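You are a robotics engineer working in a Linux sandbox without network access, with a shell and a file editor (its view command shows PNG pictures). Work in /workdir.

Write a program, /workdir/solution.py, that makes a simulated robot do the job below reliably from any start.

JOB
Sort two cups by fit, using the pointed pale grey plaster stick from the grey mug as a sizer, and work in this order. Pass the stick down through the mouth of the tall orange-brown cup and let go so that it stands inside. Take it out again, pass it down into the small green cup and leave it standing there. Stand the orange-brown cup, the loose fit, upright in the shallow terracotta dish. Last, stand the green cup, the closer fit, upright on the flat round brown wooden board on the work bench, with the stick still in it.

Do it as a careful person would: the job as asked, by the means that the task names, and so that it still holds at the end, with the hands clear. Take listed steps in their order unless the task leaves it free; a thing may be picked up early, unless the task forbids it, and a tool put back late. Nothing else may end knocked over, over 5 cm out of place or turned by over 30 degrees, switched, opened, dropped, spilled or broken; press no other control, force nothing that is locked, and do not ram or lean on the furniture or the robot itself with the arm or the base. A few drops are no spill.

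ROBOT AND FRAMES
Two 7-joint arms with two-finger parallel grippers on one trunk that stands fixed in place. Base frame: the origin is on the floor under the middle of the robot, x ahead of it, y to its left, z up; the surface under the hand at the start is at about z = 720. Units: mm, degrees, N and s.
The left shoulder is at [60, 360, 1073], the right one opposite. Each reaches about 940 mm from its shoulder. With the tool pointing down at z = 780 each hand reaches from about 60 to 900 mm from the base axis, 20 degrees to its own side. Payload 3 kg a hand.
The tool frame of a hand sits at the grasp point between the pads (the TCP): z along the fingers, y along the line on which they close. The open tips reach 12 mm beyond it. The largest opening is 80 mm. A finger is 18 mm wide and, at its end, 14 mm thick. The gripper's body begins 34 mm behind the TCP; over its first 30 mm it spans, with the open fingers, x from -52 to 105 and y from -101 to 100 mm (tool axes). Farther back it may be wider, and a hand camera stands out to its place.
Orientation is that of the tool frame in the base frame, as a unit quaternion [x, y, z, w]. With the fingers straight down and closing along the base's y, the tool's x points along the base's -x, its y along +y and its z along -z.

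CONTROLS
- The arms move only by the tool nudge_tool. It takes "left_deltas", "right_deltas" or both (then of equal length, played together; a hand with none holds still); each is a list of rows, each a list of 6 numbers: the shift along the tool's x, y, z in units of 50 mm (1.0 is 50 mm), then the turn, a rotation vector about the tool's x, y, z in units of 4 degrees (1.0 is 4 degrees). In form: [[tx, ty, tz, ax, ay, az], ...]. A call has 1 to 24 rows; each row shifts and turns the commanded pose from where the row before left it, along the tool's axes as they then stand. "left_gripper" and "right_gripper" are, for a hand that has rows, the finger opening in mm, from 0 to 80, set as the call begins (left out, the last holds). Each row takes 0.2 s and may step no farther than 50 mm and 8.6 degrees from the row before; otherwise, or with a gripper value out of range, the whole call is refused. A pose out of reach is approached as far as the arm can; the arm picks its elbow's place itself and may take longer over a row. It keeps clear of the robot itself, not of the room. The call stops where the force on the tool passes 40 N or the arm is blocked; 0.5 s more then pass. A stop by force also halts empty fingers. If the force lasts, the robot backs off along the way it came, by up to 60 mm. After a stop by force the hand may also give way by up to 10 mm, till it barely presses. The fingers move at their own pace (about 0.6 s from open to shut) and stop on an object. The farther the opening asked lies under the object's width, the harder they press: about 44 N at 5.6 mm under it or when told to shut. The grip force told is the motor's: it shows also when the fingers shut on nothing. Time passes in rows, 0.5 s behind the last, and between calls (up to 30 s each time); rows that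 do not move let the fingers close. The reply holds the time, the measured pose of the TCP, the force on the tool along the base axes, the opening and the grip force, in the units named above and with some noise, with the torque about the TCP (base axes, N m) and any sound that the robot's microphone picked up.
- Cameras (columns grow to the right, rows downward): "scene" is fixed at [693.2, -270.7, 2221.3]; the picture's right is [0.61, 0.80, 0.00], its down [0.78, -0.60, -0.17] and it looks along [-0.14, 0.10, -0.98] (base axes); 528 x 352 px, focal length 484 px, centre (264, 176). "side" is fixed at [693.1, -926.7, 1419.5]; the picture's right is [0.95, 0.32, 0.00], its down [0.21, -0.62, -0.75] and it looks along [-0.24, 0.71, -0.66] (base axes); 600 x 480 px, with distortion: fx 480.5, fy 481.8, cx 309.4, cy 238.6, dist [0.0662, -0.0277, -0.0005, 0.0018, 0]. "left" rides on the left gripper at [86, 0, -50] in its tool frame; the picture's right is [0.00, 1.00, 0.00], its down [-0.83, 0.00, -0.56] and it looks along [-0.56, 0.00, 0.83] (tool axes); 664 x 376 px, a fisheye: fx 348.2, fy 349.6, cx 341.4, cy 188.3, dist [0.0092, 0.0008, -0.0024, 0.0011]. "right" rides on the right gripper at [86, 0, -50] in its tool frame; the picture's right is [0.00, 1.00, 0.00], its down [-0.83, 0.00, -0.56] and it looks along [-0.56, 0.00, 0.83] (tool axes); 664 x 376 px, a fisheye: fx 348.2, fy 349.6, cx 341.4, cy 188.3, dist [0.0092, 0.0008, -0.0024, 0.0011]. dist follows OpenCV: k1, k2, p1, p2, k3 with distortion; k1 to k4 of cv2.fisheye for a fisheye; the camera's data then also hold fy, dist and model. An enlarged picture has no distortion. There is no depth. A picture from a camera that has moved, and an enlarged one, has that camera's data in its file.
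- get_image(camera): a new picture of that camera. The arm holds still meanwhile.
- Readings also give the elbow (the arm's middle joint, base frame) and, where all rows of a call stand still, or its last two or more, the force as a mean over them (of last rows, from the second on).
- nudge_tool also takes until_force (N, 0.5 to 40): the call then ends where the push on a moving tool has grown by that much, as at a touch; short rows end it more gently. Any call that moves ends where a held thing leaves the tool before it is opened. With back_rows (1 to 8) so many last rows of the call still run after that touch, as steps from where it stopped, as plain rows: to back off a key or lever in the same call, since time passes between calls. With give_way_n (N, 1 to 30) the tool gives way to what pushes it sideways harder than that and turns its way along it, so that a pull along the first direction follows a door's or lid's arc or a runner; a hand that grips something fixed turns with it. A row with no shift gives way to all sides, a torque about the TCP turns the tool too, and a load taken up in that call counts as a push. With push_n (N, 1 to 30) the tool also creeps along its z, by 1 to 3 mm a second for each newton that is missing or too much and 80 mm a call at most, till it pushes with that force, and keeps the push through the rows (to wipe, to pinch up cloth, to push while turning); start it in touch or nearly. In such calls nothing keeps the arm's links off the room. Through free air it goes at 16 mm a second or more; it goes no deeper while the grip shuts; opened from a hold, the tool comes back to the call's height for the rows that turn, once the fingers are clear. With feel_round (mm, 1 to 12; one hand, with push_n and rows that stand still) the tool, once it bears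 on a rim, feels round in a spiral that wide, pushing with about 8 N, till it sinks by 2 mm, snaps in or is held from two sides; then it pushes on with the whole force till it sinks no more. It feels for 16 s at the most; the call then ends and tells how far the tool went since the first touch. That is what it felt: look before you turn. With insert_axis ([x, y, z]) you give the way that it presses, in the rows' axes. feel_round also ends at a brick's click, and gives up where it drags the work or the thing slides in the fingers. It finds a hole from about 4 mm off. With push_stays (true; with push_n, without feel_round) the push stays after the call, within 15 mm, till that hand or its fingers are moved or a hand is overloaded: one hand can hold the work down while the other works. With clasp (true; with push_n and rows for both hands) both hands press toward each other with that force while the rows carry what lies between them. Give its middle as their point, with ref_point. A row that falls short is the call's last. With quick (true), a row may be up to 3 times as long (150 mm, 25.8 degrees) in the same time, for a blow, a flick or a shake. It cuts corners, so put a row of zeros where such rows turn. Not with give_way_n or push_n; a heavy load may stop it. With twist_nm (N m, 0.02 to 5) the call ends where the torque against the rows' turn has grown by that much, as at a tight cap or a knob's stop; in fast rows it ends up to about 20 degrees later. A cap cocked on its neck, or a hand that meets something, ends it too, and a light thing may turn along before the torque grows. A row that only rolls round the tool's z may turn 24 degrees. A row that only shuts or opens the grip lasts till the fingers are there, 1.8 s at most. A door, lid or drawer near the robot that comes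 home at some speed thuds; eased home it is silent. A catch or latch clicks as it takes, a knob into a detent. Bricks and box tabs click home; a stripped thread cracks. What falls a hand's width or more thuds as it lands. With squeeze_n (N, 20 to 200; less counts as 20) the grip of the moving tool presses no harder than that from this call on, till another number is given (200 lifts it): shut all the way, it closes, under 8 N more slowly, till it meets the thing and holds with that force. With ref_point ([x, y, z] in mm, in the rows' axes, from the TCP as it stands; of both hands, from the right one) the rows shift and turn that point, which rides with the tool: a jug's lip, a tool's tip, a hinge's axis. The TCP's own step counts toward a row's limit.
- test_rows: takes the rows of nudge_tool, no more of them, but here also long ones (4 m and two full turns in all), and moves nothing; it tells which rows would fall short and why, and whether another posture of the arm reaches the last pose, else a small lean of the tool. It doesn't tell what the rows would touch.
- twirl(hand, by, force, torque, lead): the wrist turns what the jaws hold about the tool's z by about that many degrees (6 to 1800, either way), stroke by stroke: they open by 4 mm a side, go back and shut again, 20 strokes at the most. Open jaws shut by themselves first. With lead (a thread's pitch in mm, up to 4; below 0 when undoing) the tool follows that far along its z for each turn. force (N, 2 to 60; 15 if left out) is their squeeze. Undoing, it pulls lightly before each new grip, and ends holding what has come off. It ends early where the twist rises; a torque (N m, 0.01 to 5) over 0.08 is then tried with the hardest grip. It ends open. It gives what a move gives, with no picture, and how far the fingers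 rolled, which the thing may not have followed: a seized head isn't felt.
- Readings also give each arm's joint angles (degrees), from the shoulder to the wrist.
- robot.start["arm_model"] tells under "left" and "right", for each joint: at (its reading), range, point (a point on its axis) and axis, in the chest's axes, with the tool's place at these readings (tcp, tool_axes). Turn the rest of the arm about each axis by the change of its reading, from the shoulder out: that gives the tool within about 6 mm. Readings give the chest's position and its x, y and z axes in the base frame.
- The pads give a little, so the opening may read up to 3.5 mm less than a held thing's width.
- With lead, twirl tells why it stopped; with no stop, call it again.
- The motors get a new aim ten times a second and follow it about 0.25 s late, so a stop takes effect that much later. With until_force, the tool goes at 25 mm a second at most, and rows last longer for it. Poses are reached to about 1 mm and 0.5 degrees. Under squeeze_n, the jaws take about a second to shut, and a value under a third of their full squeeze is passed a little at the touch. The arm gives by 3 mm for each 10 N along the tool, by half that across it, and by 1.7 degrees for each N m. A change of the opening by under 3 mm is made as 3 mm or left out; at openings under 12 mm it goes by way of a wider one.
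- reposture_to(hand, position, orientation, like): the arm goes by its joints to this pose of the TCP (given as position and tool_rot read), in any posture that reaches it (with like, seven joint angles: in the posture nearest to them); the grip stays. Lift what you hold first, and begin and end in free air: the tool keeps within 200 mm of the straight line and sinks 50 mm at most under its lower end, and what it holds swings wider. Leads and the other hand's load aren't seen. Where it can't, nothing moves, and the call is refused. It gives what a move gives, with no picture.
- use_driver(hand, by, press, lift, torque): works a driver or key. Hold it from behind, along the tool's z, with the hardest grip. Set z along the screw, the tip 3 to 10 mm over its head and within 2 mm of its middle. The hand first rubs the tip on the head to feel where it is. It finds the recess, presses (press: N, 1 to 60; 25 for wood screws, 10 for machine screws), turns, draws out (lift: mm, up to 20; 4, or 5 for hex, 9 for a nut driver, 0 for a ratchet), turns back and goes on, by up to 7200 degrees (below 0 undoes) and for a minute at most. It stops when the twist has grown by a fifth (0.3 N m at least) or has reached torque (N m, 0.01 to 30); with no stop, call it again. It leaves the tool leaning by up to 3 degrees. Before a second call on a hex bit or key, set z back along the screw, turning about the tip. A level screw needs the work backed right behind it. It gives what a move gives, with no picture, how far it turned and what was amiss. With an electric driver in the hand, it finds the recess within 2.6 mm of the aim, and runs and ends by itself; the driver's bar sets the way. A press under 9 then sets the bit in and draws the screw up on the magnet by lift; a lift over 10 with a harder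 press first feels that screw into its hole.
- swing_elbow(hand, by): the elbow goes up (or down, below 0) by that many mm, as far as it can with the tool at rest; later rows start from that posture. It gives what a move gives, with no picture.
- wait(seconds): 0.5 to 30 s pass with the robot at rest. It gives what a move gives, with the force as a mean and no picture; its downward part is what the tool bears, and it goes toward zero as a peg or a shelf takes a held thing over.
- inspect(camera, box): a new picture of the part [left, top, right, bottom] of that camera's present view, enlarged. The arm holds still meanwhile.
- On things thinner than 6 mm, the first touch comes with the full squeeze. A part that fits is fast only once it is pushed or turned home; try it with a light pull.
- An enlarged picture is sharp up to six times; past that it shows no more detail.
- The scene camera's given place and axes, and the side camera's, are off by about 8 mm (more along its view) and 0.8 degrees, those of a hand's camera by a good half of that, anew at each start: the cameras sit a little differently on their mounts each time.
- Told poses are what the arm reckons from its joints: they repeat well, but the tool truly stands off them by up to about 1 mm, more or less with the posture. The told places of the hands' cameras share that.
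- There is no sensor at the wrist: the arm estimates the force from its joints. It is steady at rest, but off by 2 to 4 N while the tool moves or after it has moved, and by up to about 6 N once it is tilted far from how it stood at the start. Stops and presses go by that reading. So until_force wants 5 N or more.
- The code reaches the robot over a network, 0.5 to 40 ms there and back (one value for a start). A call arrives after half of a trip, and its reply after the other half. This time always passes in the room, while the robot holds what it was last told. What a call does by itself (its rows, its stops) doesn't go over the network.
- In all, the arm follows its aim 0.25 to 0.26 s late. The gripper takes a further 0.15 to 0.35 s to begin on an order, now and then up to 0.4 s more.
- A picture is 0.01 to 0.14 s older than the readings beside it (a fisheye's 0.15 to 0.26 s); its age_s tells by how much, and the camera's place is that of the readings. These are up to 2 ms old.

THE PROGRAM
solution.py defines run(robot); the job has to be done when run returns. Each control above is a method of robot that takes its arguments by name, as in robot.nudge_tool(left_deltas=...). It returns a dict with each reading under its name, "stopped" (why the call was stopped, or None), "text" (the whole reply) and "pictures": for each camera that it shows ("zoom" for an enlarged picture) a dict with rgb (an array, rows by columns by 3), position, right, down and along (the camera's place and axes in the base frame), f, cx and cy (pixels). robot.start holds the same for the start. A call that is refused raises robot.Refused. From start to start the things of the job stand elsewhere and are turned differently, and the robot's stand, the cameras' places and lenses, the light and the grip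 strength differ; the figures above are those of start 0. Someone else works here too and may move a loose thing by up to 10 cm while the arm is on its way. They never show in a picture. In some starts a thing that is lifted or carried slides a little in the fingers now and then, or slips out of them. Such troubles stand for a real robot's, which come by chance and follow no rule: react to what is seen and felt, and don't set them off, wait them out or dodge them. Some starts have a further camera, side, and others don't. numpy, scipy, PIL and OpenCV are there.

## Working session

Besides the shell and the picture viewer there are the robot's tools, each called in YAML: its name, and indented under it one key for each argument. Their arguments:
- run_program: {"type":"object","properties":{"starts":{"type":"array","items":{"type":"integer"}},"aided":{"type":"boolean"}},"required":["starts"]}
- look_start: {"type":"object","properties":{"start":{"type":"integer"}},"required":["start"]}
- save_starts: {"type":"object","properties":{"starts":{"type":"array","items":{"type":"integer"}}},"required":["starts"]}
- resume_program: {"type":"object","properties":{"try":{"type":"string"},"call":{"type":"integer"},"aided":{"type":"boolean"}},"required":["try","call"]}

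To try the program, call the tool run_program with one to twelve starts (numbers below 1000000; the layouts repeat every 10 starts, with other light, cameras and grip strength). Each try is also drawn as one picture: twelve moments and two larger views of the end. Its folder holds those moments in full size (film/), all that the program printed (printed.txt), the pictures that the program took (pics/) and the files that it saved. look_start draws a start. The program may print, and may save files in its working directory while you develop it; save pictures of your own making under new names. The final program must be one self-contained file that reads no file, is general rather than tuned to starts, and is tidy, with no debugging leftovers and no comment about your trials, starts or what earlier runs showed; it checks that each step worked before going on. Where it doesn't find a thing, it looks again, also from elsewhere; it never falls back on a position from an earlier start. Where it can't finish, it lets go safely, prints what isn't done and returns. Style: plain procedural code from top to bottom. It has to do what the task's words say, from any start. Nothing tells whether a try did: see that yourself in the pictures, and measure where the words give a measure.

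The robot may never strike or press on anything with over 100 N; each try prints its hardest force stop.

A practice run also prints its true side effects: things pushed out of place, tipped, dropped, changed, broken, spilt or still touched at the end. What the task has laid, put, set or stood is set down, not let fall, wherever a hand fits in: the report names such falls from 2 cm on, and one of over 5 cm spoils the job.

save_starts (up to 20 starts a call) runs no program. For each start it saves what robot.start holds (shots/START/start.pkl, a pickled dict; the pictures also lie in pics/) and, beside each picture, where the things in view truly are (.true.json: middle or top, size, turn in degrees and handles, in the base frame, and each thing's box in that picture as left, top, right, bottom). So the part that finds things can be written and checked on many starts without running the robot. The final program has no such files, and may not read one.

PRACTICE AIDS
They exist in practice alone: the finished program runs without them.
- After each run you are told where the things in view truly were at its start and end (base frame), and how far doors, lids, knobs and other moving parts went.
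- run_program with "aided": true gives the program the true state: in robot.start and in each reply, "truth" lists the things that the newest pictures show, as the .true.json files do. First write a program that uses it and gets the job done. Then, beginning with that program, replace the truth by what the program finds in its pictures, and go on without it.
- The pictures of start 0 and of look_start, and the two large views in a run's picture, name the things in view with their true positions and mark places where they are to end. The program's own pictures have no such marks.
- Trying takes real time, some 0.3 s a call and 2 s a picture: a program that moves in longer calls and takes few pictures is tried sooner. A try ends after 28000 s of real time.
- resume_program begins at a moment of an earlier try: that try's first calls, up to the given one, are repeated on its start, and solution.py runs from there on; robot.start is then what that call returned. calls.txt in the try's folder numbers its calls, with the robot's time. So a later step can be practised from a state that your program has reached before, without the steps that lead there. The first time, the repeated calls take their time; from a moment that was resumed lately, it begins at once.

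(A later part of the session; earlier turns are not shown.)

View /workdir/runs/016_start20/film.png

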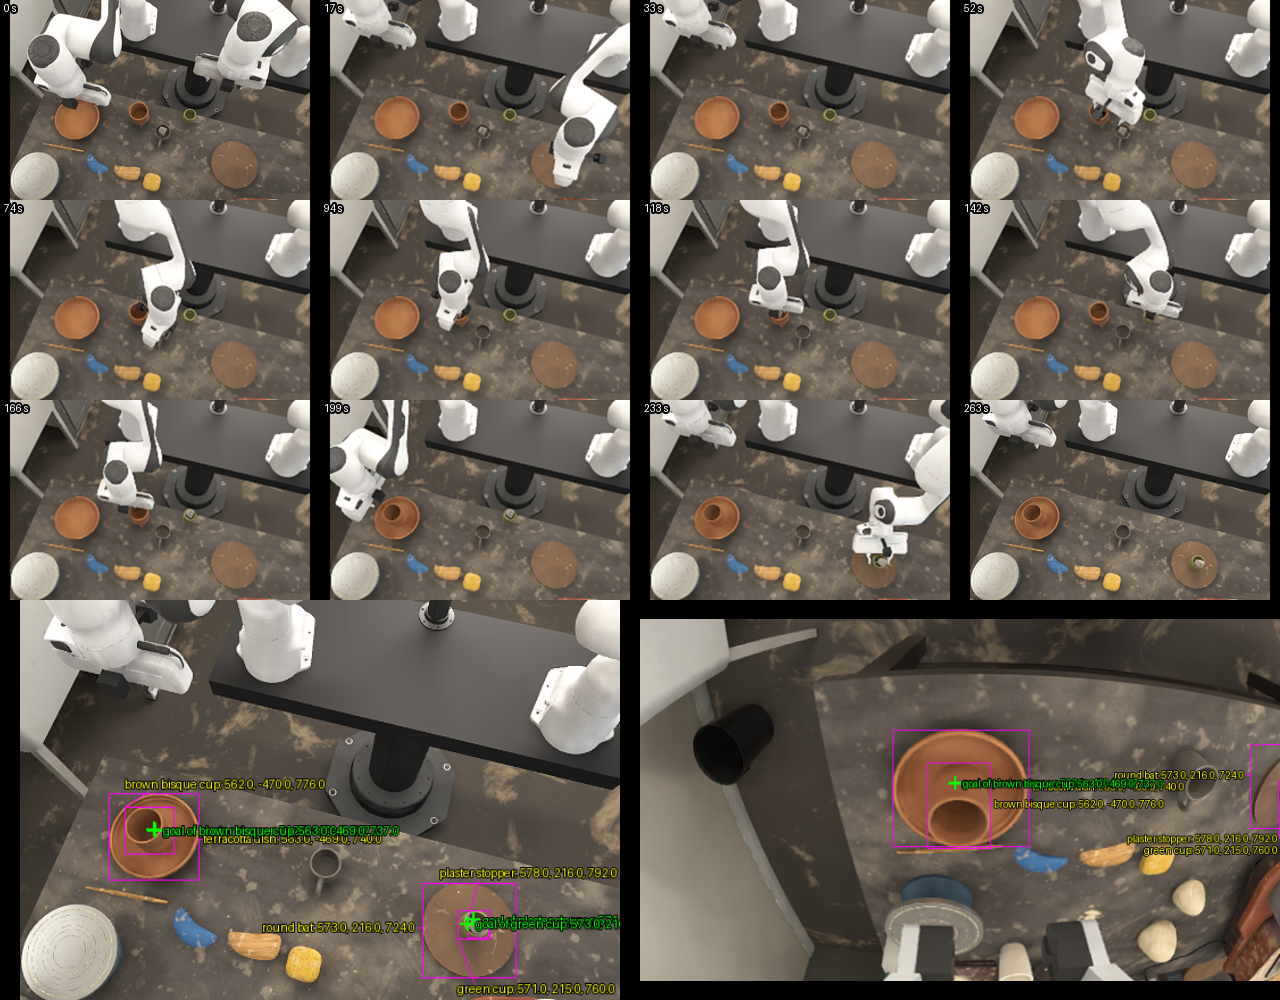

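```bash
cd /workdir; ls; cat build.sh; wc -l src/*; cat src/a_head.py src/b_see.py
```

```text
P.py
ba.py
build.sh
cal14.pkl
colours.py
dev.py
full.py
geo.py
lib_motion.py
mont.py
pics
runs
shots
show_truth.py
showlog.py
solution.py
src
start0
t1.py
t2.py
t3.py
t4.py
t5.py
t6.py
t7.py
t8.py
view
#!/bin/bash
cd /workdir
cat src/a_head.py src/b_see.py src/c_cal.py src/d_move.py src/e_plan.py src/f_job.py > full.py
grep -v '#DEV' full.py > P.py
if [ "$1" = final ]; then cp P.py solution.py; else cat full.py src/z_dev.py $1 > solution.py; fi
python -c "import solution"
  149 src/a_head.py
  175 src/b_see.py
   54 src/c_cal.py
  255 src/d_move.py
   89 src/e_plan.py
  162 src/f_job.py
   32 src/x_collect.py
   24 src/x_reach.py
   55 src/z_dev.py
  995 total
"""Sort two cups by fit with the plaster stick, then stand each cup in its place.

Lengths are in mm and angles in degrees, in the base frame.
A hand's pose is (x, y, z, yaw, pitch): the jaws always close level, and a pitch above zero
swings the fingers from straight down toward the yaw's direction.
A thing's place is (foot x, y, z, axis x, y, z): all things of the job are bodies of revolution.
"""
from collections import namedtuple
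from itertools import combinations, product

import cv2
import numpy as np
from scipy.optimize import least_squares
from scipy.spatial.transform import Rotation

STEPS = [("stick", "brown cup"), ("stick", "green cup"), ("brown cup", "dish"), ("green cup", "board")]

UP = np.array([0.0, 0.0, 1.0])
BENCH_Z = 720.0
BENCH_AREA = np.array([[330.0, -750.0], [900.0, 620.0]])
TRAVEL_Z = 970.0
HOVER_Z = 880.0
CAMERA_PLACE = np.array([86.0, 0.0, -50.0])
CAMERA_SIGHT = np.array([-0.48, 0.0, 0.877])

# Outer profile as (height, radius), radius of the mouth, height of the floor inside, and how far from round it is.
SHAPES = {
    "stick": dict(profile=[(0, 4.2), (50.5, 8.7), (62, 16), (85, 12.3), (112, 2)], mouth=0, floor=112, rough=2.0),
    "mug": dict(profile=[(0, 30), (58, 31.5)], mouth=27.7, floor=6, rough=0.7),
    "mug handle": dict(profile=[(0, 6), (32, 6), (37, 3)], mouth=0, floor=0, rough=0.7),
    "brown cup": dict(profile=[(0, 29), (12, 37), (94, 39), (98, 37)], mouth=33.8, floor=7, rough=0.7),
    "green cup": dict(profile=[(0, 22), (15, 25), (59, 25), (62, 24)], mouth=20.8, floor=6, rough=0.7),
    "dish": dict(profile=[(0, 74), (34, 94.5), (40, 91.5)], mouth=88, floor=7, rough=0.7),
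    "board": dict(profile=[(0, 95), (9, 95)], mouth=0, floor=9, rough=0.7),
}

# Ranges of log brightness, log(red / blue) and log(green / red), against the grey of the bench.
COLOURS = {
    "stick": [(0.05, 1.6), (-0.25, 0.14), (-0.09, 0.12)],
    "mug": [(-0.7, 0.9), (-0.25, 0.1), (-0.06, 0.12)],
    "mug handle": [(-0.7, 0.9), (-0.25, 0.1), (-0.06, 0.12)],
    "brown cup": [(-1.3, 1.0), (0.35, 1.2), (-0.62, -0.21)],
    "green cup": [(-1.0, 1.0), (0.12, 0.8), (-0.03, 0.2)],
    "dish": [(-0.8, 1.0), (0.35, 1.2), (-0.62, -0.21)],
    "board": [(-0.8, 0.8), (0.1, 0.52), (-0.26, -0.06)],
}
COLOUR_BLUR = np.array([0.08, 0.03, 0.015], np.float32)
EDGE_WEIGHTS = np.array([1.0, 1.5, 2.5], np.float32)
FOUND = 0.33

# Ways to hold a thing: how high on its axis, how far aside along the jaws' line, how deep beyond the TCP,
# the hand's pitch when the thing is upright, the opening to come with, and a cost for the less liked.
Grip = namedtuple("Grip", "at aside deep tilt opening cost")
GRIPS = {
    "stick": [Grip(89, 0, 0, 0, 38, 0), Grip(89, 0, 0, 0, 29, 1)]
    + [Grip(70, 0, 4, tilt, 48, 6) for tilt in (-60, -45, 45, 60)],
    "brown cup": [Grip(90, aside, 0, tilt, 28, abs(tilt) / 8) for aside in (-36, 36) for tilt in (0, -35, 35, -55, 55)],
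    "green cup": [Grip(48, 0, 3, tilt, 68, cost) for tilt, cost in ((-63, 0), (-56, 0.3), (-72, 0.3))],
}
WIDTHS = {"stick": (19, 38), "brown cup": (3, 12), "green cup": (43, 54)}

random = np.random.default_rng(0)


class Trouble(Exception):
    """The job cannot go on."""


# ---------------------------------------------------------------- geometry

def unit(vectors):
    return vectors / (np.linalg.norm(vectors, axis=-1, keepdims=True) + 1e-9)


def heading(degrees):
    return np.array([np.cos(np.radians(degrees)), np.sin(np.radians(degrees)), 0.0])


def bearing(vector):
    return np.degrees(np.arctan2(vector[1], vector[0]))


def lean(place):
    return np.degrees(np.arccos(np.clip(place[5], -1, 1)))


def height(name):
    return SHAPES[name]["profile"][-1][0]


def radius(name):
    return max(r for _, r in SHAPES[name]["profile"])


def middle(name, place):
    return place[..., :3] + 0.7 * height(name) * place[..., 3:]


def apart(a, b):
    return np.linalg.norm(a[..., :2] - b[..., :2], axis=-1)


def surface(name, place):
    """Points all over a thing's outer wall and round its mouth."""
    heights = np.linspace(0, height(name), int(height(name) / 6) + 2)
    rings = np.c_[heights, np.interp(heights, *np.array(SHAPES[name]["profile"]).T)]
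    if SHAPES[name]["mouth"]:
        rings = np.vstack([rings, [height(name), SHAPES[name]["mouth"] - 1.5]])
    across = unit(np.cross(place[3:], [0.6, 0.5, -0.6]))
    turn = np.linspace(0, 2 * np.pi, int(2.5 * radius(name)))[:, None]
    spokes = np.cos(turn) * across + np.sin(turn) * np.cross(place[3:], across)
    return np.vstack([place[:3] + h * place[3:] + r * spokes for h, r in rings])


def floor_under(bench, name, spots):
    """The level that this thing would rest on at these spots: the bench, or the floor of a larger thing."""
    level = np.full(spots.shape[:-1], BENCH_Z)
    for other, place in bench.items():
        if radius(other) > radius(name) and lean(place) < 5 and not (other == "mug" and name == "green cup"):
            level = np.where(apart(spots, place) < radius(other), np.maximum(level, place[2] + SHAPES[other]["floor"]), level)
    return level


def stands_in(bench, name, holder):
    room, tilt = (SHAPES[holder]["mouth"], 45) if name == "stick" else (30, 5)
    return lean(bench[holder]) < 5 and lean(bench[name]) < tilt and apart(bench[name], bench[holder]) < room


def tool_axes(pose):
    """The tool's x, y and z axes as the columns of a matrix."""
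    return Rotation.from_euler("ZY", [pose[3], 180 - pose[4]], degrees=True).as_matrix()


def hand_boxes(opening):
    """The hand as boxes (low corner, high corner) in its tool frame, the fingers first."""
    w = opening / 2
    return np.array([
        [(-9, w, -6), (9, w + 14.2, 12)], [(-9, -w - 14.2, -6), (9, -w, 12)],
        [(-10, w + 4, -14), (10, w + 20, -8)], [(-10, -w - 20, -14), (10, -w - 4, -8)],
        [(-11, w + 4, -34), (11, w + 26, -16)], [(-11, -w - 26, -34), (11, -w - 4, -16)],
        [(-20, -101, -108), (20, 101, -34)],
        [(-53, -18, -82), (-20, 18, -42)],
        [(20, -10, -98), (75, 10, -68)], [(72, -22, -82), (108, 22, -45)],
        [(-48, -48, -260), (48, 48, -108)],
    ], float)


def box_corners(boxes):
    return np.array([list(product(*box.T)) for box in boxes])


# ---------------------------------------------------------------- cameras

def camera_of(picture, mount):
    """A hand camera's model, corrected by its mount's error (shift and turn in its own axes)."""
    told = Rotation.from_matrix(np.array([picture["right"], picture["down"], picture["along"]]).T)
    return dict(eye=np.array(picture["position"]) + told.apply(mount[:3]),
                axes=(told * Rotation.from_rotvec(mount[3:], degrees=True)).as_matrix(),
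                focal=np.array([picture["f"], picture["fy"]]),
                centre=np.array([picture["cx"], picture["cy"]]),
                lens=np.r_[picture["dist"][3::-1], 1.0])


def project(view, points):
    local = (points - view["eye"]) @ view["axes"]
    aside = np.hypot(local[..., 0], local[..., 1]) + 1e-9
    angle = np.minimum(np.arctan2(aside, local[..., 2]), 1.5)
    scale = angle * np.polyval(view["lens"], angle ** 2) / aside
    return view["centre"] + view["focal"] * local[..., :2] * scale[..., None]


def back_project(view, pixels, z):
    """Where the rays of these pixels meet the level z."""
    flat = (pixels - view["centre"]) / view["focal"]
    bent = angle = np.linalg.norm(flat, axis=-1, keepdims=True)
    for _ in range(4):
        angle = bent / np.polyval(view["lens"], angle ** 2)
    rays = np.concatenate([np.sin(angle) * unit(flat), np.cos(angle)], -1) @ view["axes"].T
    return view["eye"] + rays * ((z - view["eye"][2]) / np.minimum(rays[..., 2], -0.01))[..., None]


def sample(image, pixels):
    return cv2.remap(image, pixels.astype(np.float32), None, cv2.INTER_LINEAR)


def log_colours(picture):
    return np.log(cv2.GaussianBlur(picture["rgb"].astype(np.float32), (0, 0), 0.8) + 8)


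def bench_grey(pictures):
    pixels = np.vstack([log_colours(p)[20:260:4, 120:-120:4].reshape(-1, 3) for p in pictures])
    return np.median(pixels[np.ptp(pixels, axis=1) < 0.4], axis=0)


def view_of(picture, mount, grey):
    """A picture made ready for fitting: its camera, its colours and the pixels that the hand leaves free."""
    view = camera_of(picture, mount)
    red, green, blue = np.moveaxis(log_colours(picture) - grey, -1, 0)
    view["colours"] = np.dstack([(red + green + blue) / 3, red - blue, green - red]).astype(np.float32)
    hidden = np.zeros(red.shape, np.uint8)
    for points in picture["hidden"]:
        cv2.fillConvexPoly(hidden, cv2.convexHull(project(view, points).astype(np.int32)), 1)
    view["free"] = 1 - cv2.dilate(hidden, np.ones((9, 9), np.uint8)).astype(np.float32)
    return view


# ---------------------------------------------------------------- finding things

def likeness(name, colours):
    low, high = np.array(COLOURS[name], np.float32).T
    inside = np.clip(0.5 + np.minimum(colours - low, high - colours) / (4 * COLOUR_BLUR), 0, 1)
    return inside[..., 0] * inside[..., 1] * inside[..., 2]


def outlines(name, places, eye, detail):
    """The closed lines that a thing shows to the eye at each of these places, with a weight for each point."""
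    h, r = np.array(SHAPES[name]["profile"], float).T
    foot, axis = places[:, None, :3], places[:, None, 3:]
    eye_height = ((eye - foot) * axis).sum(-1)
    toward = eye - foot - eye_height[..., None] * axis + 1e-4
    side = np.cross(axis, unit(toward))

    def turned(heights, radii, angles):
        spokes = np.cos(angles)[..., None] * unit(toward) + np.sin(angles)[..., None] * side
        return foot + heights[:, None] * axis + radii[:, None] * spokes

    grazing = (r[:-1] + np.diff(r) / np.diff(h) * (eye_height - h[:-1])) / np.linalg.norm(toward, axis=-1)
    grazing = np.arccos(np.clip(np.c_[np.sign(eye_height), grazing, np.sign(h[-1] - eye_height)], -1, 1))
    steps = np.linspace(0, 2 * len(h) - 1, (2 * len(h) - 1) * detail + 1)
    blend = np.maximum(0, 1 - abs(np.r_[steps, steps[-2:0:-1]][:, None] - np.arange(2 * len(h))))
    angles = np.repeat(grazing, 2, axis=1)[:, 1:-1] @ blend.T
    angles[:, len(steps):] *= -1
    heights = blend @ np.repeat(h, 2)
    weights = abs(np.sin(angles)) > 1e-6
    if name == "stick":
        weights = weights & ((heights > 58) | (places[:, 5:] < 0.7))
    lines = [(turned(heights, blend @ np.repeat(r, 2), angles), weights)]
    if SHAPES[name]["mouth"]:
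        ring = np.linspace(0, -2 * np.pi, 4 * detail, endpoint=False)
        mouth = turned(np.full_like(ring, h[-1] - 1), np.full_like(ring, SHAPES[name]["mouth"]), ring)
        lines.append((mouth, 0.6 * (eye_height > h[-1]) * np.ones_like(ring)))
    return lines


def match(name, places, views, slack=0.0, detail=12):
    """How well the views show the thing at each place, from 0 to 1: its colour inside an edge all round."""
    found = seen = whole = 0
    for view in views:
        distance = np.linalg.norm(places[:, :3] + places[:, 3:] * height(name) / 2 - view["eye"], axis=1)
        gap = np.hypot(1.5, np.hypot(slack, SHAPES[name]["rough"]) * view["focal"][0] / distance)[:, None, None]
        for points, weights in outlines(name, places, view["eye"], detail):
            pixels = project(view, points)
            along = np.roll(pixels, -1, axis=1) - np.roll(pixels, 1, axis=1)
            outward = unit(along[..., ::-1] * [-1, 1]) * gap * np.resize([0.6, 1.0, 1.4], (pixels.shape[1], 1))
            inner, outer = sample(view["colours"], pixels - outward), sample(view["colours"], pixels + outward)
            edge = np.linalg.norm((inner - outer) * EDGE_WEIGHTS, axis=-1)
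            weights = weights * np.linalg.norm(along, axis=-1)
            free = weights * sample(view["free"], pixels)
            found += (free * likeness(name, inner) * edge / (edge + 0.2)).sum(1)
            seen += free.sum(1)
            whole += weights.sum(1)
    return found / (seen + 0.1 * whole / len(views) + 1e-9)


def resting(name, places, bench):
    """These places, raised or lowered so that the thing rests on what is under it."""
    h, r = np.array(SHAPES[name]["profile"], float).T
    rings = places[:, None, :3] + h[:, None] * places[:, None, 3:]
    lowest = rings[..., 2] - r * np.sqrt(np.maximum(0, 1 - places[:, 5:] ** 2))
    return places + np.outer((floor_under(bench, name, rings) - lowest).max(1), np.r_[UP, 0, 0, 0])


def guesses(name, view, bench, upright, count=5000):
    """Random places of the thing that would put it on pixels of its colour."""
    odds = (likeness(name, view["colours"]) * view["free"]).ravel().astype(float) + 1e-9
    rows, columns = np.unravel_index(random.choice(odds.size, count, p=odds / odds.sum()), view["free"].shape)
    slant = np.radians(random.choice([0] if upright else [8, 16, 30, 60, 80, 90, 100], count))
    turn = random.uniform(0, 2 * np.pi, count)
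    axes = np.c_[np.sin(slant) * np.cos(turn), np.sin(slant) * np.sin(turn), np.cos(slant)]
    places = resting(name, np.c_[np.zeros((count, 3)), axes], {})
    spots = back_project(view, np.c_[columns, rows].astype(float), middle(name, places)[:, 2] + 5)
    places[:, :2] = (spots - middle(name, places))[:, :2] + random.normal(0, radius(name) / 3, (count, 2))
    return resting(name, places, bench)


def refine(name, places, views, bench, upright, spread):
    """Improves these places by ever smaller random changes; returns the best one and its match."""
    lever = 0.7 * height(name)
    while spread > 0.2:
        trials = np.repeat(places[:, None], 30 if upright else 80, axis=1)
        shift, swing = random.normal(0, spread, (2, *trials.shape[:2], 3)) * random.random((2, *trials.shape[:2], 1))
        shift[:, 0] = swing[:, 0] = 0
        axes = trials[..., 3:] if upright else unit(trials[..., 3:] + 3 * swing / lever)
        trials = np.concatenate([middle(name, trials) + shift - lever * axes, axes], -1)
        trials = resting(name, trials.reshape(-1, 6), bench).reshape(trials.shape)
        scores = match(name, trials.reshape(-1, 6), views, 0.7 * spread, 4 if spread > 2 else 16).reshape(len(places), -1)
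        best = np.argsort(-scores.max(1))[:max(2, len(places) * 2 // 3)]
        places = trials[best, scores.argmax(1)[best]]
        spread *= 0.75 if upright else 0.82
    return places[0], match(name, places[:1], views)[0]


def search(name, views, bench, upright=True, near=None):
    """The best place for a thing in these views, anywhere on the bench or near a spot, and its match."""
    places = np.vstack([guesses(name, view, bench, upright) for view in views])
    spots = middle(name, places)[:, :2]
    keep = ((spots > BENCH_AREA[0]) & (spots < BENCH_AREA[1])).all(1)
    if near is not None:
        keep &= apart(spots, near) < 140
    places = random.permutation(places[keep])[:2000 if upright else 6000]
    if not len(places):
        return np.r_[0, 0, 0, UP], 0.0
    spread = 2 + radius(name) / 7
    return refine(name, places[np.argsort(-match(name, places, views, spread, 3))[:24]], views, bench, upright, spread)


def best_place(name, views, bench, near=None):
    """As search, for a thing that may stand, lean or lie."""
    place, score = search(name, views, bench, True, near)
    if name == "stick" or (name in GRIPS and score < 0.5):
        tipped, tipped_score = search(name, views, bench, False, near)
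        if tipped_score > score + 0.02 and lean(tipped) > 6:
            return tipped, tipped_score
    return place, score
```

```bash
cd /workdir; cat src/c_cal.py src/d_move.py
```

```text
# ---------------------------------------------------------------- the cameras' mounts

def bench_map(view, grid):
    """The marks on the bench as this view shows them from above, and where they can be trusted."""
    pixels = project(view, grid)
    colours = sample(view["colours"], pixels)
    marks = cv2.GaussianBlur(colours[..., 0], (0, 0), 1) - cv2.GaussianBlur(colours[..., 0], (0, 0), 6)
    steep = unit(view["eye"] - grid)[..., 2] > 0.6
    bare = (abs(colours[..., 1]) < 0.3) & (abs(colours[..., 2]) < 0.1)
    return marks, steep & bare & (sample(view["free"], pixels) > 0.99)


def shared_marks(views, centre, reach, half=18):
    """Rows of (view, other view, pixel, other pixel) for the marks on the bench that two views share."""
    steps = np.arange(-280.0, 280.0)
    grid = np.dstack([*np.meshgrid(centre[0] + steps, centre[1] + steps, indexing="ij"), np.full((560, 560), BENCH_Z)])
    maps = [bench_map(view, grid) for view in views]
    wide = half + reach
    pairs = []
    for a, b in combinations(range(len(views)), 2):
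        for i, j in product(range(wide, len(steps) - wide, 24), repeat=2):
            patch, around = np.s_[i - half:i + half, j - half:j + half], np.s_[i - wide:i + wide, j - wide:j + wide]
            if not (maps[a][1][patch].all() and maps[b][1][patch].all()):
                continue
            fit = cv2.matchTemplate(maps[b][0][around], maps[a][0][patch], cv2.TM_CCOEFF_NORMED)
            u, v = np.unravel_index(fit.argmax(), fit.shape)
            if fit[u, v] < 0.8 or min(u, v) == 0 or max(u, v) == 2 * reach:
                continue
            before, after = fit[[u - 1, u], [v, v - 1]], fit[[u + 1, u], [v, v + 1]]
            shift = np.array([u, v]) - reach + (before - after) / (2 * (before + after - 2 * fit[u, v]) - 1e-9)
            pairs.append([a, b, *project(views[a], grid[i, j]), *project(views[b], grid[i, j] + np.r_[shift, 0])])
    return np.array(pairs).reshape(-1, 6)


def mount_error(pictures, grey, centre):
    """The error of a camera's mount that makes its pictures of the bench agree, or None if they do not."""
    def disagreement(mount, pairs):
        spots = np.zeros((2, len(pairs), 3))
        for (k, picture), end in product(enumerate(pictures), (0, 1)):
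            mine = pairs[:, end] == k
            spots[end, mine] = back_project(camera_of(picture, mount), pairs[mine, 2 + 2 * end:4 + 2 * end], BENCH_Z)
        return (spots[0] - spots[1])[:, :2].ravel()

    mount = np.zeros(6)
    for reach in (24, 4):
        pairs = shared_marks([view_of(p, mount, grey) for p in pictures], centre, reach)
        if len(pairs) < 30:
            return None
        fit = least_squares(disagreement, mount, loss="soft_l1", f_scale=0.3, args=(pairs,))
        mount = fit.x
    print("cal", len(pairs), mount.round(2), np.median(abs(fit.fun)).round(2))  #DEV
    return mount if np.median(abs(fit.fun)) < 0.6 else None


# ---------------------------------------------------------------- moving

def read(arm, quantity):
    return arm["reading"][arm["name"] + "_" + quantity]


def frame_of(arm):
    return np.array(read(arm, "position")), Rotation.from_quat(read(arm, "tool_rot")).as_matrix()


def note(arm, reading):
    """Takes in a reading; the yaw counts on past a half turn, as the wrist does."""
    arm["reading"] = reading
    position, axes = frame_of(arm)
    yaw = arm["pose"][3] + (bearing(axes[:, 1]) - 90 - arm["pose"][3] + 180) % 360 - 180
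    arm["pose"] = np.r_[position, yaw, np.degrees(np.arctan2(axes[:, 2] @ heading(yaw), -axes[2, 2]))]


def shifted(pose, shift):
    return pose + np.r_[shift, 0, 0]


def backed(pose, distance):
    return shifted(pose, -distance * tool_axes(pose)[:, 2])


def at_least(pose, z):
    return shifted(pose, max(0, z - pose[2]) * UP)


def between(start, end, step, turn):
    count = max(np.linalg.norm(end[:3] - start[:3]) / step, np.linalg.norm(end[3:] - start[3:]) / turn, 1)
    return np.linspace(start, end, int(np.ceil(count)) + 1)[1:]


def rows_through(arm, poses):
    position, axes = frame_of(arm)
    rows = []
    for pose in poses:
        turn = Rotation.from_matrix(axes.T @ tool_axes(pose)).as_rotvec(degrees=True)
        rows.append(np.r_[(pose[:3] - position) @ axes / 50, turn / 4].tolist())
        position, axes = pose[:3], tool_axes(pose)
    return rows


def play(arm, rows, **options):
    note(arm, arm["robot"].nudge_tool(**{arm["name"] + "_deltas": rows}, **options))
    return not arm["reading"]["stopped"]


def move(arm, pose, step=40, **options):
    """Goes straight to a pose, by so many mm a row; False if the move was stopped."""
    poses = between(arm["pose"], pose, step, min(7, 2 + step / 8))
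    return all(play(arm, rows_through(arm, poses[k:k + 24]), **options) for k in range(0, len(poses), 24))


def feel(arm, pose, step=5):
    """Goes slowly to a pose and ends at a touch; False if it touched."""
    return move(arm, pose, step, until_force=6)


def high_road(start, end):
    return [at_least(start, TRAVEL_Z), at_least(end, TRAVEL_Z), end]


def travel(arm, pose):
    """Goes to a pose by way of a height that clears all things, once the other arm is out of the way."""
    if arm["other"]["out"]:
        park(arm["other"])
    arm["out"] = True
    for stage in high_road(arm["pose"], pose):
        if abs(stage - arm["pose"]).max() > 3 and not move(arm, stage):
            return False
    return abs(pose - arm["pose"]).max() < 8


def park(arm):
    move(arm, at_least(arm["pose"], TRAVEL_Z))
    move(arm, np.array([400, 450 * arm["side"], 1100, 0, 0]))
    arm["out"] = False


def set_jaws(arm, opening):
    play(arm, [[0.0] * 6] * 3, squeeze_n=30, **{arm["name"] + "_gripper": float(np.clip(opening, 0, 80))})
    return read(arm, "gripper_width")


def reachable(arm, path):
    poses = np.vstack([between(a, b, 400, 60) for a, b in zip([arm["pose"], *path], path)])
    reply = arm["robot"].test_rows(**{arm["name"] + "_deltas": rows_through(arm, poses[:24])})
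    return "fall short" not in reply["text"]


def yaw_range(arm, spot):
    """The yaws that the wrist can take over this spot."""
    outward = bearing(spot[:2] - [60, 360 * arm["side"]])
    return outward - 45 * arm["side"] + np.array([-150, 150])


# ---------------------------------------------------------------- looking

def in_base(arm, local):
    """A place that is given in the tool's frame, in the base frame."""
    position, axes = frame_of(arm)
    return np.r_[position + axes @ local[:3], axes @ local[3:]]


def photograph(arm):
    note(arm, arm["robot"].wait(seconds=0.5))
    picture = dict(arm["robot"].get_image(camera=arm["name"])["pictures"][arm["name"]])
    position, axes = frame_of(arm)
    picture["hidden"] = [*(position + box_corners(hand_boxes(read(arm, "gripper_width"))[:6]) @ axes.T),
                         *(surface(name, in_base(arm, local)) for name, local in arm["load"].items())]
    return picture


def look(arm):
    return view_of(photograph(arm), arm["mount"], arm["grey"])


def pose_to_see(spot, distance, yaw, pitch):
    """The pose that has this spot in the free part of the hand camera's picture."""
    pose = np.array([*spot, yaw, pitch], float)
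    return shifted(pose, -tool_axes(pose) @ (CAMERA_PLACE + distance * CAMERA_SIGHT))


def sweep(arm, x=620):
    """Pictures of this arm's half of the bench from high up."""
    pictures = []
    for y in (420, 120):
        travel(arm, pose_to_see([x, y * arm["side"], BENCH_Z], 430, 0, -20))
        pictures.append(photograph(arm))
    return pictures


def calibrate(arm):
    """Finds the error of the hand camera's mount; returns the views that it took."""
    pictures = sweep(arm)
    arm["grey"] = bench_grey(pictures)
    for y in (170, 60):
        centre = np.array([580, y * arm["side"], BENCH_Z])
        for distance, turn, pitch in ((240, 0, 0), (300, -90, -10), (260, -160, -30)):
            travel(arm, pose_to_see(centre, distance, turn * arm["side"], pitch))
            pictures.append(photograph(arm))
        arm["mount"] = mount_error(pictures, arm["grey"], centre)
        if arm["mount"] is not None:
            return [view_of(picture, arm["mount"], arm["grey"]) for picture in pictures]
    raise Trouble(f"the {arm['name']} hand's pictures of the bench do not agree")


def hunt(arms, bench, name, views=()):
    """Searches the whole bench for a thing, in these views and then in new ones."""
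    for x in (620, 520, 720, None):
        if views:
            place, score = best_place(name, views, bench)
            dev("hunt", name, place, score, views)  #DEV
            if score > FOUND:
                return update(bench, name, place)
        if x:
            views = [view_of(picture, arm["mount"], arm["grey"]) for arm in arms for picture in sweep(arm, x)]
    raise Trouble(f"the {name} is nowhere to be seen")


def survey(arms):
    """Calibrates both hand cameras and finds all things of the job."""
    seen = [calibrate(arm) for arm in arms]
    bench = {}
    for name in ("board", "dish", "brown cup", "green cup", "stick"):
        hunt(arms, bench, name, seen[0][:2] + seen[1][:2])
    views = seen[0] + seen[1]
    bench["mug"], score = search("mug", views, bench, near=bench["stick"])
    dev("mug", "mug", bench["mug"], score, views)  #DEV
    handles = np.array([np.r_[bench["mug"][:3] + 44 * UP + 33 * heading(b), heading(b)] for b in range(0, 360, 5)])
    bench["mug handle"] = handles[match("mug handle", handles, views).argmax()]
    return bench


def riders(bench, name):
    """The things that go along with this one."""
    if name == "mug":
        return ["mug handle"] + ["stick"] * bool(stands_in(bench, "stick", name))
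    return ["stick"] if "cup" in name and "stick" in bench and stands_in(bench, "stick", name) else []


def update(bench, name, place):
    if name in bench and apart(place, bench[name]) > 8:
        for rider in riders(bench, name):
            bench[rider] = bench[rider] + np.r_[place[:3] - bench[name][:3], 0, 0, 0]
    bench[name] = place


def in_sight(view, name, place):
    pixels = project(view, surface(name, place)[None, ::7])
    return sample(view["free"], pixels).mean() > 0.75


def check_neighbours(bench, name, views):
    """Notes the new places of the things round this one that someone has moved."""
    for other in ("board", "dish", "brown cup", "green cup", "mug"):
        showing = [view for view in views if in_sight(view, other, bench[other])]
        if other != name and showing and apart(bench[other], bench[name]) < 250:
            before = match(other, bench[other][None], showing, 2)[0]
            if before < FOUND:
                place, score = search(other, views, bench, near=bench[other])
                dev("neighbour %.2f" % before, other, place, score, views)  #DEV
                if score > max(FOUND + 0.05, before + 0.1):
                    update(bench, other, place)


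def locate(arm, bench, name):
    """Looks at a thing from two sides and notes its place; searches for it if it is not there."""
    for _ in range(4):
        spot = middle(name, bench[name])
        low, high = yaw_range(arm, spot)
        yaw = np.clip(arm["pose"][3], low, high)
        views = []
        for yaw in (yaw, yaw + 80 * np.sign((low + high) / 2 - yaw)):
            travel(arm, np.r_[spot[:2] - 15 * heading(yaw)[:2], TRAVEL_Z, yaw, 0])
            views.append(look(arm))
        check_neighbours(bench, name, views)
        place, score = best_place(name, views, bench, near=spot)
        dev("locate", name, place, score, views)  #DEV
        if score < FOUND:
            hunt([arm, arm["other"]], bench, name)
            arm = nearest_arm(arm, [bench[name]])[0]
            continue
        update(bench, name, place)
        if apart(middle(name, place), spot) < 60:
            return
    raise Trouble(f"the {name} cannot be made out")


def nearest_arm(arm, spots):
    """Both arms, the one first that reaches these spots with more ease; the arm at work is preferred."""
    return sorted([arm, arm["other"]],
                  key=lambda a: max(apart(spot, np.array([60, 360 * a["side"]])) for spot in spots) - 150 * a["out"])


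def confirm(bench, name, view):
    """Takes a last look at a thing from close by; returns how far off its known place it is, or None if unseen."""
    known = bench[name]
    if lean(known) > 5:
        score = match(name, known[None], [view], 3)[0]
        dev("confirm tipped", name, known, score, [view])  #DEV
        return 0.0 if score > FOUND else None
    place, score = refine(name, known[None], [view], bench, True, 2.5)
    if score < FOUND + 0.12:
        place, score = max((place, score), search(name, [view], bench, near=known), key=lambda found: found[1])
    dev("confirm", name, place, score, [view])  #DEV
    if score < FOUND:
        return None
    update(bench, name, place)
    return apart(place, known)
```

```bash
cd /workdir; cat src/e_plan.py src/f_job.py src/z_dev.py
```

```text
# ---------------------------------------------------------------- planning

def obstacles(bench, without):
    return np.vstack([surface(name, place) for name, place in bench.items() if name not in without])


def clearance(pose, opening, points, bench):
    """The least gap between the hand in this pose and these points or the ground."""
    boxes, axes = hand_boxes(opening), tool_axes(pose)
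    local = (points[apart(points, pose) < 300] - pose[:3]) @ axes
    beyond = np.maximum(0, np.maximum(boxes[:, None, 0] - local, local - boxes[:, None, 1]))
    corners = pose[:3] + box_corners(boxes) @ axes.T
    flat = {name: bench[name] for name in ("board", "dish")}
    return min(np.sqrt((beyond ** 2).sum(-1).min(initial=1e4)), (corners[..., 2] - floor_under(flat, "stick", corners)).min())


def holding_pose(place, grip, yaw, pitch):
    pose = np.r_[place[:3] + grip.at * place[3:], yaw, pitch]
    return shifted(pose, tool_axes(pose) @ [0, grip.aside, -grip.deep])


def attitudes(arm, place, grip):
    """The yaws and pitches from which this grip meets a thing at this place."""
    low, high = yaw_range(arm, place)
    if lean(place) < 5:
        return [(yaw, grip.tilt) for yaw in np.arange(low - 30, high + 30, 15)]
    turns = [(bearing(place[3:]) + 180 * k, grip.tilt + lean(place) * (1 if k % 2 else -1)) for k in range(-3, 4)]
    return [(yaw, pitch) for yaw, pitch in turns if low - 30 < yaw < high + 30 and abs(pitch) < 80]


def ways(arm, bench, place, grips, points, yaw_before):
    """The grips and poses in which the hand fits round a thing at this place, the roomiest and handiest first."""
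    options = []
    for grip in grips:
        for yaw, pitch in attitudes(arm, place, grip):
            pose = holding_pose(place, grip, yaw, pitch)
            room = clearance(pose, grip.opening, points, bench)
            if room > 0.5:
                room = min(room, *(clearance(backed(pose, d), grip.opening, points, bench) for d in (12, 30, 60)))
            if room > 0.5:
                cost = grip.cost + abs(yaw - yaw_before) / 150 - 1.5 * np.log(min(room, 12)) - 2 * tool_axes(pose)[0, 2]
                options.append((cost, grip, pose))
    return [option[1:] for option in sorted(options, key=lambda option: option[0])]


def way_in(pose):
    """From the hover to the thing."""
    return [at_least(backed(pose, 60), HOVER_Z), backed(pose, 60), pose]


def way_over(bench, name, grip, start, end):
    """From a pose that holds a thing, up and over the other things to above another pose."""
    others = [other for other in bench if other not in (name, *riders(bench, name))]
    track = between(start, end, 15, 15)
    tops = [surface(other, bench[other])[:, 2].max() for other in others
            if apart(track, middle(other, bench[other])).min() < radius(other) + radius(name) + abs(grip.aside) + 15]
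    z = max([BENCH_Z + 10, *tops]) + 18 + grip.at
    points = obstacles(bench, (name, *riders(bench, name)))
    while min(clearance(at_least(pose, z), grip.opening, points, bench) for pose in track) < 8 and z < TRAVEL_Z:
        z += 15
    return [at_least(start, z), at_least(end, z)]


def plan_set_down(arm, bench, name, grip, start, goal, lead=()):
    """A pose in reach for standing a held thing at the goal, or None."""
    narrow = grip._replace(opening=29) if grip.at == GRIPS["stick"][0].at else grip
    for _, pose in ways(arm, bench, goal, [narrow], obstacles(bench, (name, *riders(bench, name))), start[3])[:14]:
        if reachable(arm, [*lead, *way_over(bench, name, grip, start, pose), pose, backed(pose, 60)]):
            return pose
    return None


def plan(arm, bench, name, goal):
    """A grip and a pose to take a thing in, such that this arm can stand it at the goal, or None."""
    inside = riders(bench, name)
    upright = {rider: np.r_[bench[name][:3] + SHAPES[name]["floor"] * UP, UP] for rider in inside}
    points = obstacles({**bench, **upright}, ["stick"] if name == "stick" else [])
    failures = 0
    for grip, pose in ways(arm, bench, bench[name], GRIPS[name], points, arm["pose"][3])[:40]:
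        lead = [*high_road(arm["pose"], way_in(pose)[0])[:2], *way_in(pose)[1:]]
        if reachable(arm, lead):
            if plan_set_down(arm, bench, name, grip, pose, goal, lead) is not None:
                return grip, pose
            failures += 1
            if failures > 5:
                break
    return None


# ---------------------------------------------------------------- handling

def goal_in(bench, holder):
    return np.r_[bench[holder][:3] + SHAPES[holder]["floor"] * UP, UP]


def withdraw(arm):
    move(arm, backed(arm["pose"], 20), 6)
    move(arm, backed(arm["pose"], 45), 15)
    move(arm, at_least(arm["pose"], HOVER_Z), 25)


def take(arm, bench, name, grip, pose):
    """Grips a thing, going by a last look at it; True if it is in the hand."""
    if not travel(arm, way_in(pose)[0]):
        return False
    set_jaws(arm, grip.opening)
    view = look(arm)
    check_neighbours(bench, name, [view])
    holder = ["brown cup"] if name == "stick" and stands_in(bench, name, "brown cup") else []
    if not all(off is not None and off < 6 for off in [confirm(bench, thing, view) for thing in (*holder, name)]):
        return False
    pose = holding_pose(bench[name], grip, *pose[3:])
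    if holder:
        # The fingers have little room in the cup's mouth, so they keep toward its middle.
        toward = (bench["brown cup"][:3] - pose[:3]) @ tool_axes(pose)
        pose = shifted(pose, tool_axes(pose) @ np.clip(toward, [-3, -1, 0], [3, 1, 0]))
    arrived = move(arm, backed(pose, 60), 15) and feel(arm, backed(pose, 38)) and move(arm, backed(pose, 38)) and feel(arm, pose)
    dev("take", name, arrived, grip, pose, arm)  #DEV
    if arrived:
        width = set_jaws(arm, 0)
        dev("shut", name, width, arm)  #DEV
        if WIDTHS[name][0] < width < WIDTHS[name][1]:
            position, axes = frame_of(arm)
            arm["width"] = width
            arm["load"] = {thing: np.r_[(bench[thing][:3] - position) @ axes, bench[thing][3:] @ axes]
                           for thing in (name, *riders(bench, name))}
            return True
        set_jaws(arm, grip.opening)
    withdraw(arm)
    return False


def still_held(arm):
    return abs(read(arm, "gripper_width") - arm["width"]) < 3


def carry(arm, path):
    """Takes the load along a path; False if it got stuck or slipped out."""
    for pose in path:
        if not (move(arm, pose, 18) and still_held(arm)):
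            dev("carry failed", arm)  #DEV
            return False
    return True


def lower(arm, name, pose):
    """Lowers the load till it stands; False if it met something else on the way, or nothing."""
    load = arm["load"][name]
    if feel(arm, shifted(pose, 12 * UP)) and still_held(arm):
        move(arm, shifted(pose, 12 * UP))
        feel(arm, shifted(pose, -8 * UP), 1.5)
    dev("lower", name, pose, arm)  #DEV
    return still_held(arm) and -7 < arm["pose"][2] - pose[2] < (8 if name == "stick" else 14)


def let_go(arm, bench, opening):
    for thing, local in arm["load"].items():
        bench[thing] = np.r_[in_base(arm, local)[:3], UP]
    arm["load"] = {}
    set_jaws(arm, opening)
    note(arm, arm["robot"].wait(seconds=0.5))
    withdraw(arm)


def bring(arm, bench, name, grip, holder, goal):
    """Carries the held thing to its holder, or else to the goal, and lowers it there; True once it stands."""
    for _ in range(5):
        goal = goal_in(bench, holder) if holder else goal
        pose = plan_set_down(arm, bench, name, grip, arm["pose"], goal)
        if pose is None or not carry(arm, way_over(bench, name, grip, arm["pose"], pose)):
            return False
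        if holder:
            off = confirm(bench, holder, look(arm))
            if off is None and carry(arm, [shifted(arm["pose"], 130 * UP)]):
                off = confirm(bench, holder, look(arm))
                off = off if off is None else np.inf
            if off is None:
                return False
            if off > 8:
                continue
            goal = goal_in(bench, holder)
        pose = holding_pose(goal, grip, *pose[3:])
        if not carry(arm, [at_least(pose, arm["pose"][2])]):
            return False
        if lower(arm, name, pose):
            return True
        if not still_held(arm):
            return False
    return False


def transfer(arm, bench, name, holder, goal, grip, pose):
    """Moves a thing to its holder or goal; True if it was set down there."""
    origin = np.r_[bench[name][:3], UP]
    if not take(arm, bench, name, grip, pose):
        return False
    arrived = bring(arm, bench, name, grip, holder, goal)
    if not arrived and still_held(arm):
        bring(arm, bench, name, grip, None, origin)
    let_go(arm, bench, arm["width"] + 4.5 if grip.at == GRIPS["stick"][0].at else grip.opening)
    return arrived


def advance(arm, bench, name, holder):
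    """Makes one move toward standing a thing in its holder; returns the arm that it used and where the thing went."""
    for target in [holder] + (["mug"] if name == "stick" else []):
        goal = goal_in(bench, target)
        for candidate in nearest_arm(arm, [bench[name], goal]):
            if candidate["other"]["out"]:
                park(candidate["other"])
            found = plan(candidate, bench, name, goal)
            dev("plan", name, target, candidate["name"], found)  #DEV
            if found:
                return candidate, target if transfer(candidate, bench, name, target, goal, *found) else None
    raise Trouble(f"there is no way to take the {name} to the {holder}")


def unfinished(bench, placed, sized):
    return [(name, holder) for name, holder in STEPS[1 if sized else 0:]
            if placed.get(name) != holder or not stands_in(bench, name, holder)]


def run(robot):
    right, left = [dict(robot=robot, name=name, side=side, pose=np.zeros(5), out=True, load={})
                   for name, side in (("right", -1), ("left", 1))]
    right["other"], left["other"] = left, right
    for arm in (right, left):
        note(arm, robot.start)
    try:
        bench = survey([left, right])
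        placed, sized, arm, seen = {}, False, right, None
        for _ in range(24):
            pending = unfinished(bench, placed, sized)
            if not pending:
                break
            name, holder = pending[0]
            if seen != name:
                arm = nearest_arm(arm, [bench[name], bench[holder]])[0]
                locate(arm, bench, name)
            arm, placed[name] = advance(arm, bench, name, holder)
            locate(arm, bench, name)
            if name == "green cup":
                locate(arm, bench, "stick")
            seen = name
            sized = sized or STEPS[0] not in unfinished(bench, placed, sized)
    except Trouble as trouble:
        print(trouble)
    for arm in (right, left):
        park(arm)


import pickle, time
np.set_printoptions(suppress=True, linewidth=200, precision=1)
_LOG = []; _PICS = []; _TRUTH = {}; _T = [0]
_NM = {'plaster stopper':'stick','brown bisque cup':'brown cup','green cup':'green cup','terracotta dish':'dish','round bat':'board','grey mug':'mug'}
_view_of = view_of
def view_of(picture, mount, grey):
    v = _view_of(picture, mount, grey); v['id'] = picture.get('id'); v['mount'] = mount; v['grey'] = grey; return v
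_photograph = photograph
def photograph(arm):
    p = _photograph(arm); p['id'] = len(_PICS); p['truth'] = dict(_TRUTH)
    q = dict(p); q['hidden'] = [h[::max(1, len(h) // 300)].astype(np.float32) for h in p['hidden']]; _PICS.append(q); return p
def dev(tag, *a):
    out = [f'{_T[0]:.0f}s c{_Robot.n}', tag]
    if a and isinstance(a[-1], list) and a[-1] and isinstance(a[-1][0], dict):
        name, place, score, views = a
        _LOG.append(dict(tag=tag, name=name, place=place, score=score, views=[(v['id'], v['mount'], v['grey']) for v in views], bench={k: v.copy() for k, v in _B.items()}))
        out += [f'#{len(_LOG)-1}', name, place[:3].round(1), f'lean {lean(place):.0f}@{bearing(place[3:]):.0f}' if lean(place) > 1 else '', f'{score:.2f}']
        t = _TRUTH.get(name)
        if t: out += ['err', (place[:3] + place[3:] * height(name) / 2 - t['centre'] + [19 * (name == 'mug'), 0, 0]).round(1), f"tilt {t.get('tilt')}" if t.get('tilt') else '']
    else:
        for x in a:
            if isinstance(x, dict): out += [x['name'], x['pose'].round(1), 'w', read(x, 'gripper_width'), read(x, 'grip_force'), 'F', read(x, 'contact_force'), (x['reading']['stopped'] or '')[-150:][:70]]
            elif isinstance(x, Grip): out.append(tuple(x))
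            elif isinstance(x, tuple): out += [tuple(x[0]), x[1]]
            else: out.append(x)
    print(*out, flush=True)
_B = {}
_update = update
def update(bench, name, place):
    global _B
    _B = bench; return _update(bench, name, place)
class _Robot:
    n = 0
    def __init__(s, r): s.r = r; s.start = r.start; s.Refused = r.Refused
    def __getattr__(s, k):
        def f(**kw):
            x = getattr(s.r, k)(**kw); _Robot.n += 1; _T[0] = x.get('time_s', _T[0])
            if k == 'get_image':
                _TRUTH.clear()
                for t in x.get('truth', []):
                    if t['name'] in _NM: _TRUTH[_NM[t['name']]] = t
            return x
        return f
_run = run
def run(robot):
    import sys, io
    real = sys.stdout; sys.stdout = open('dev.txt', 'w')
    try: _run(_Robot(robot))
    finally:
        sys.stdout.close(); sys.stdout = real
        print(*open('dev.txt').readlines()[-1:], end='')
        for p in _PICS: p['rgb'] = cv2.imencode('.png', p['rgb'])[1] if p['rgb'].ndim == 3 else p['rgb']
        pickle.dump((_LOG, _PICS), open('log.pkl', 'wb'))
```

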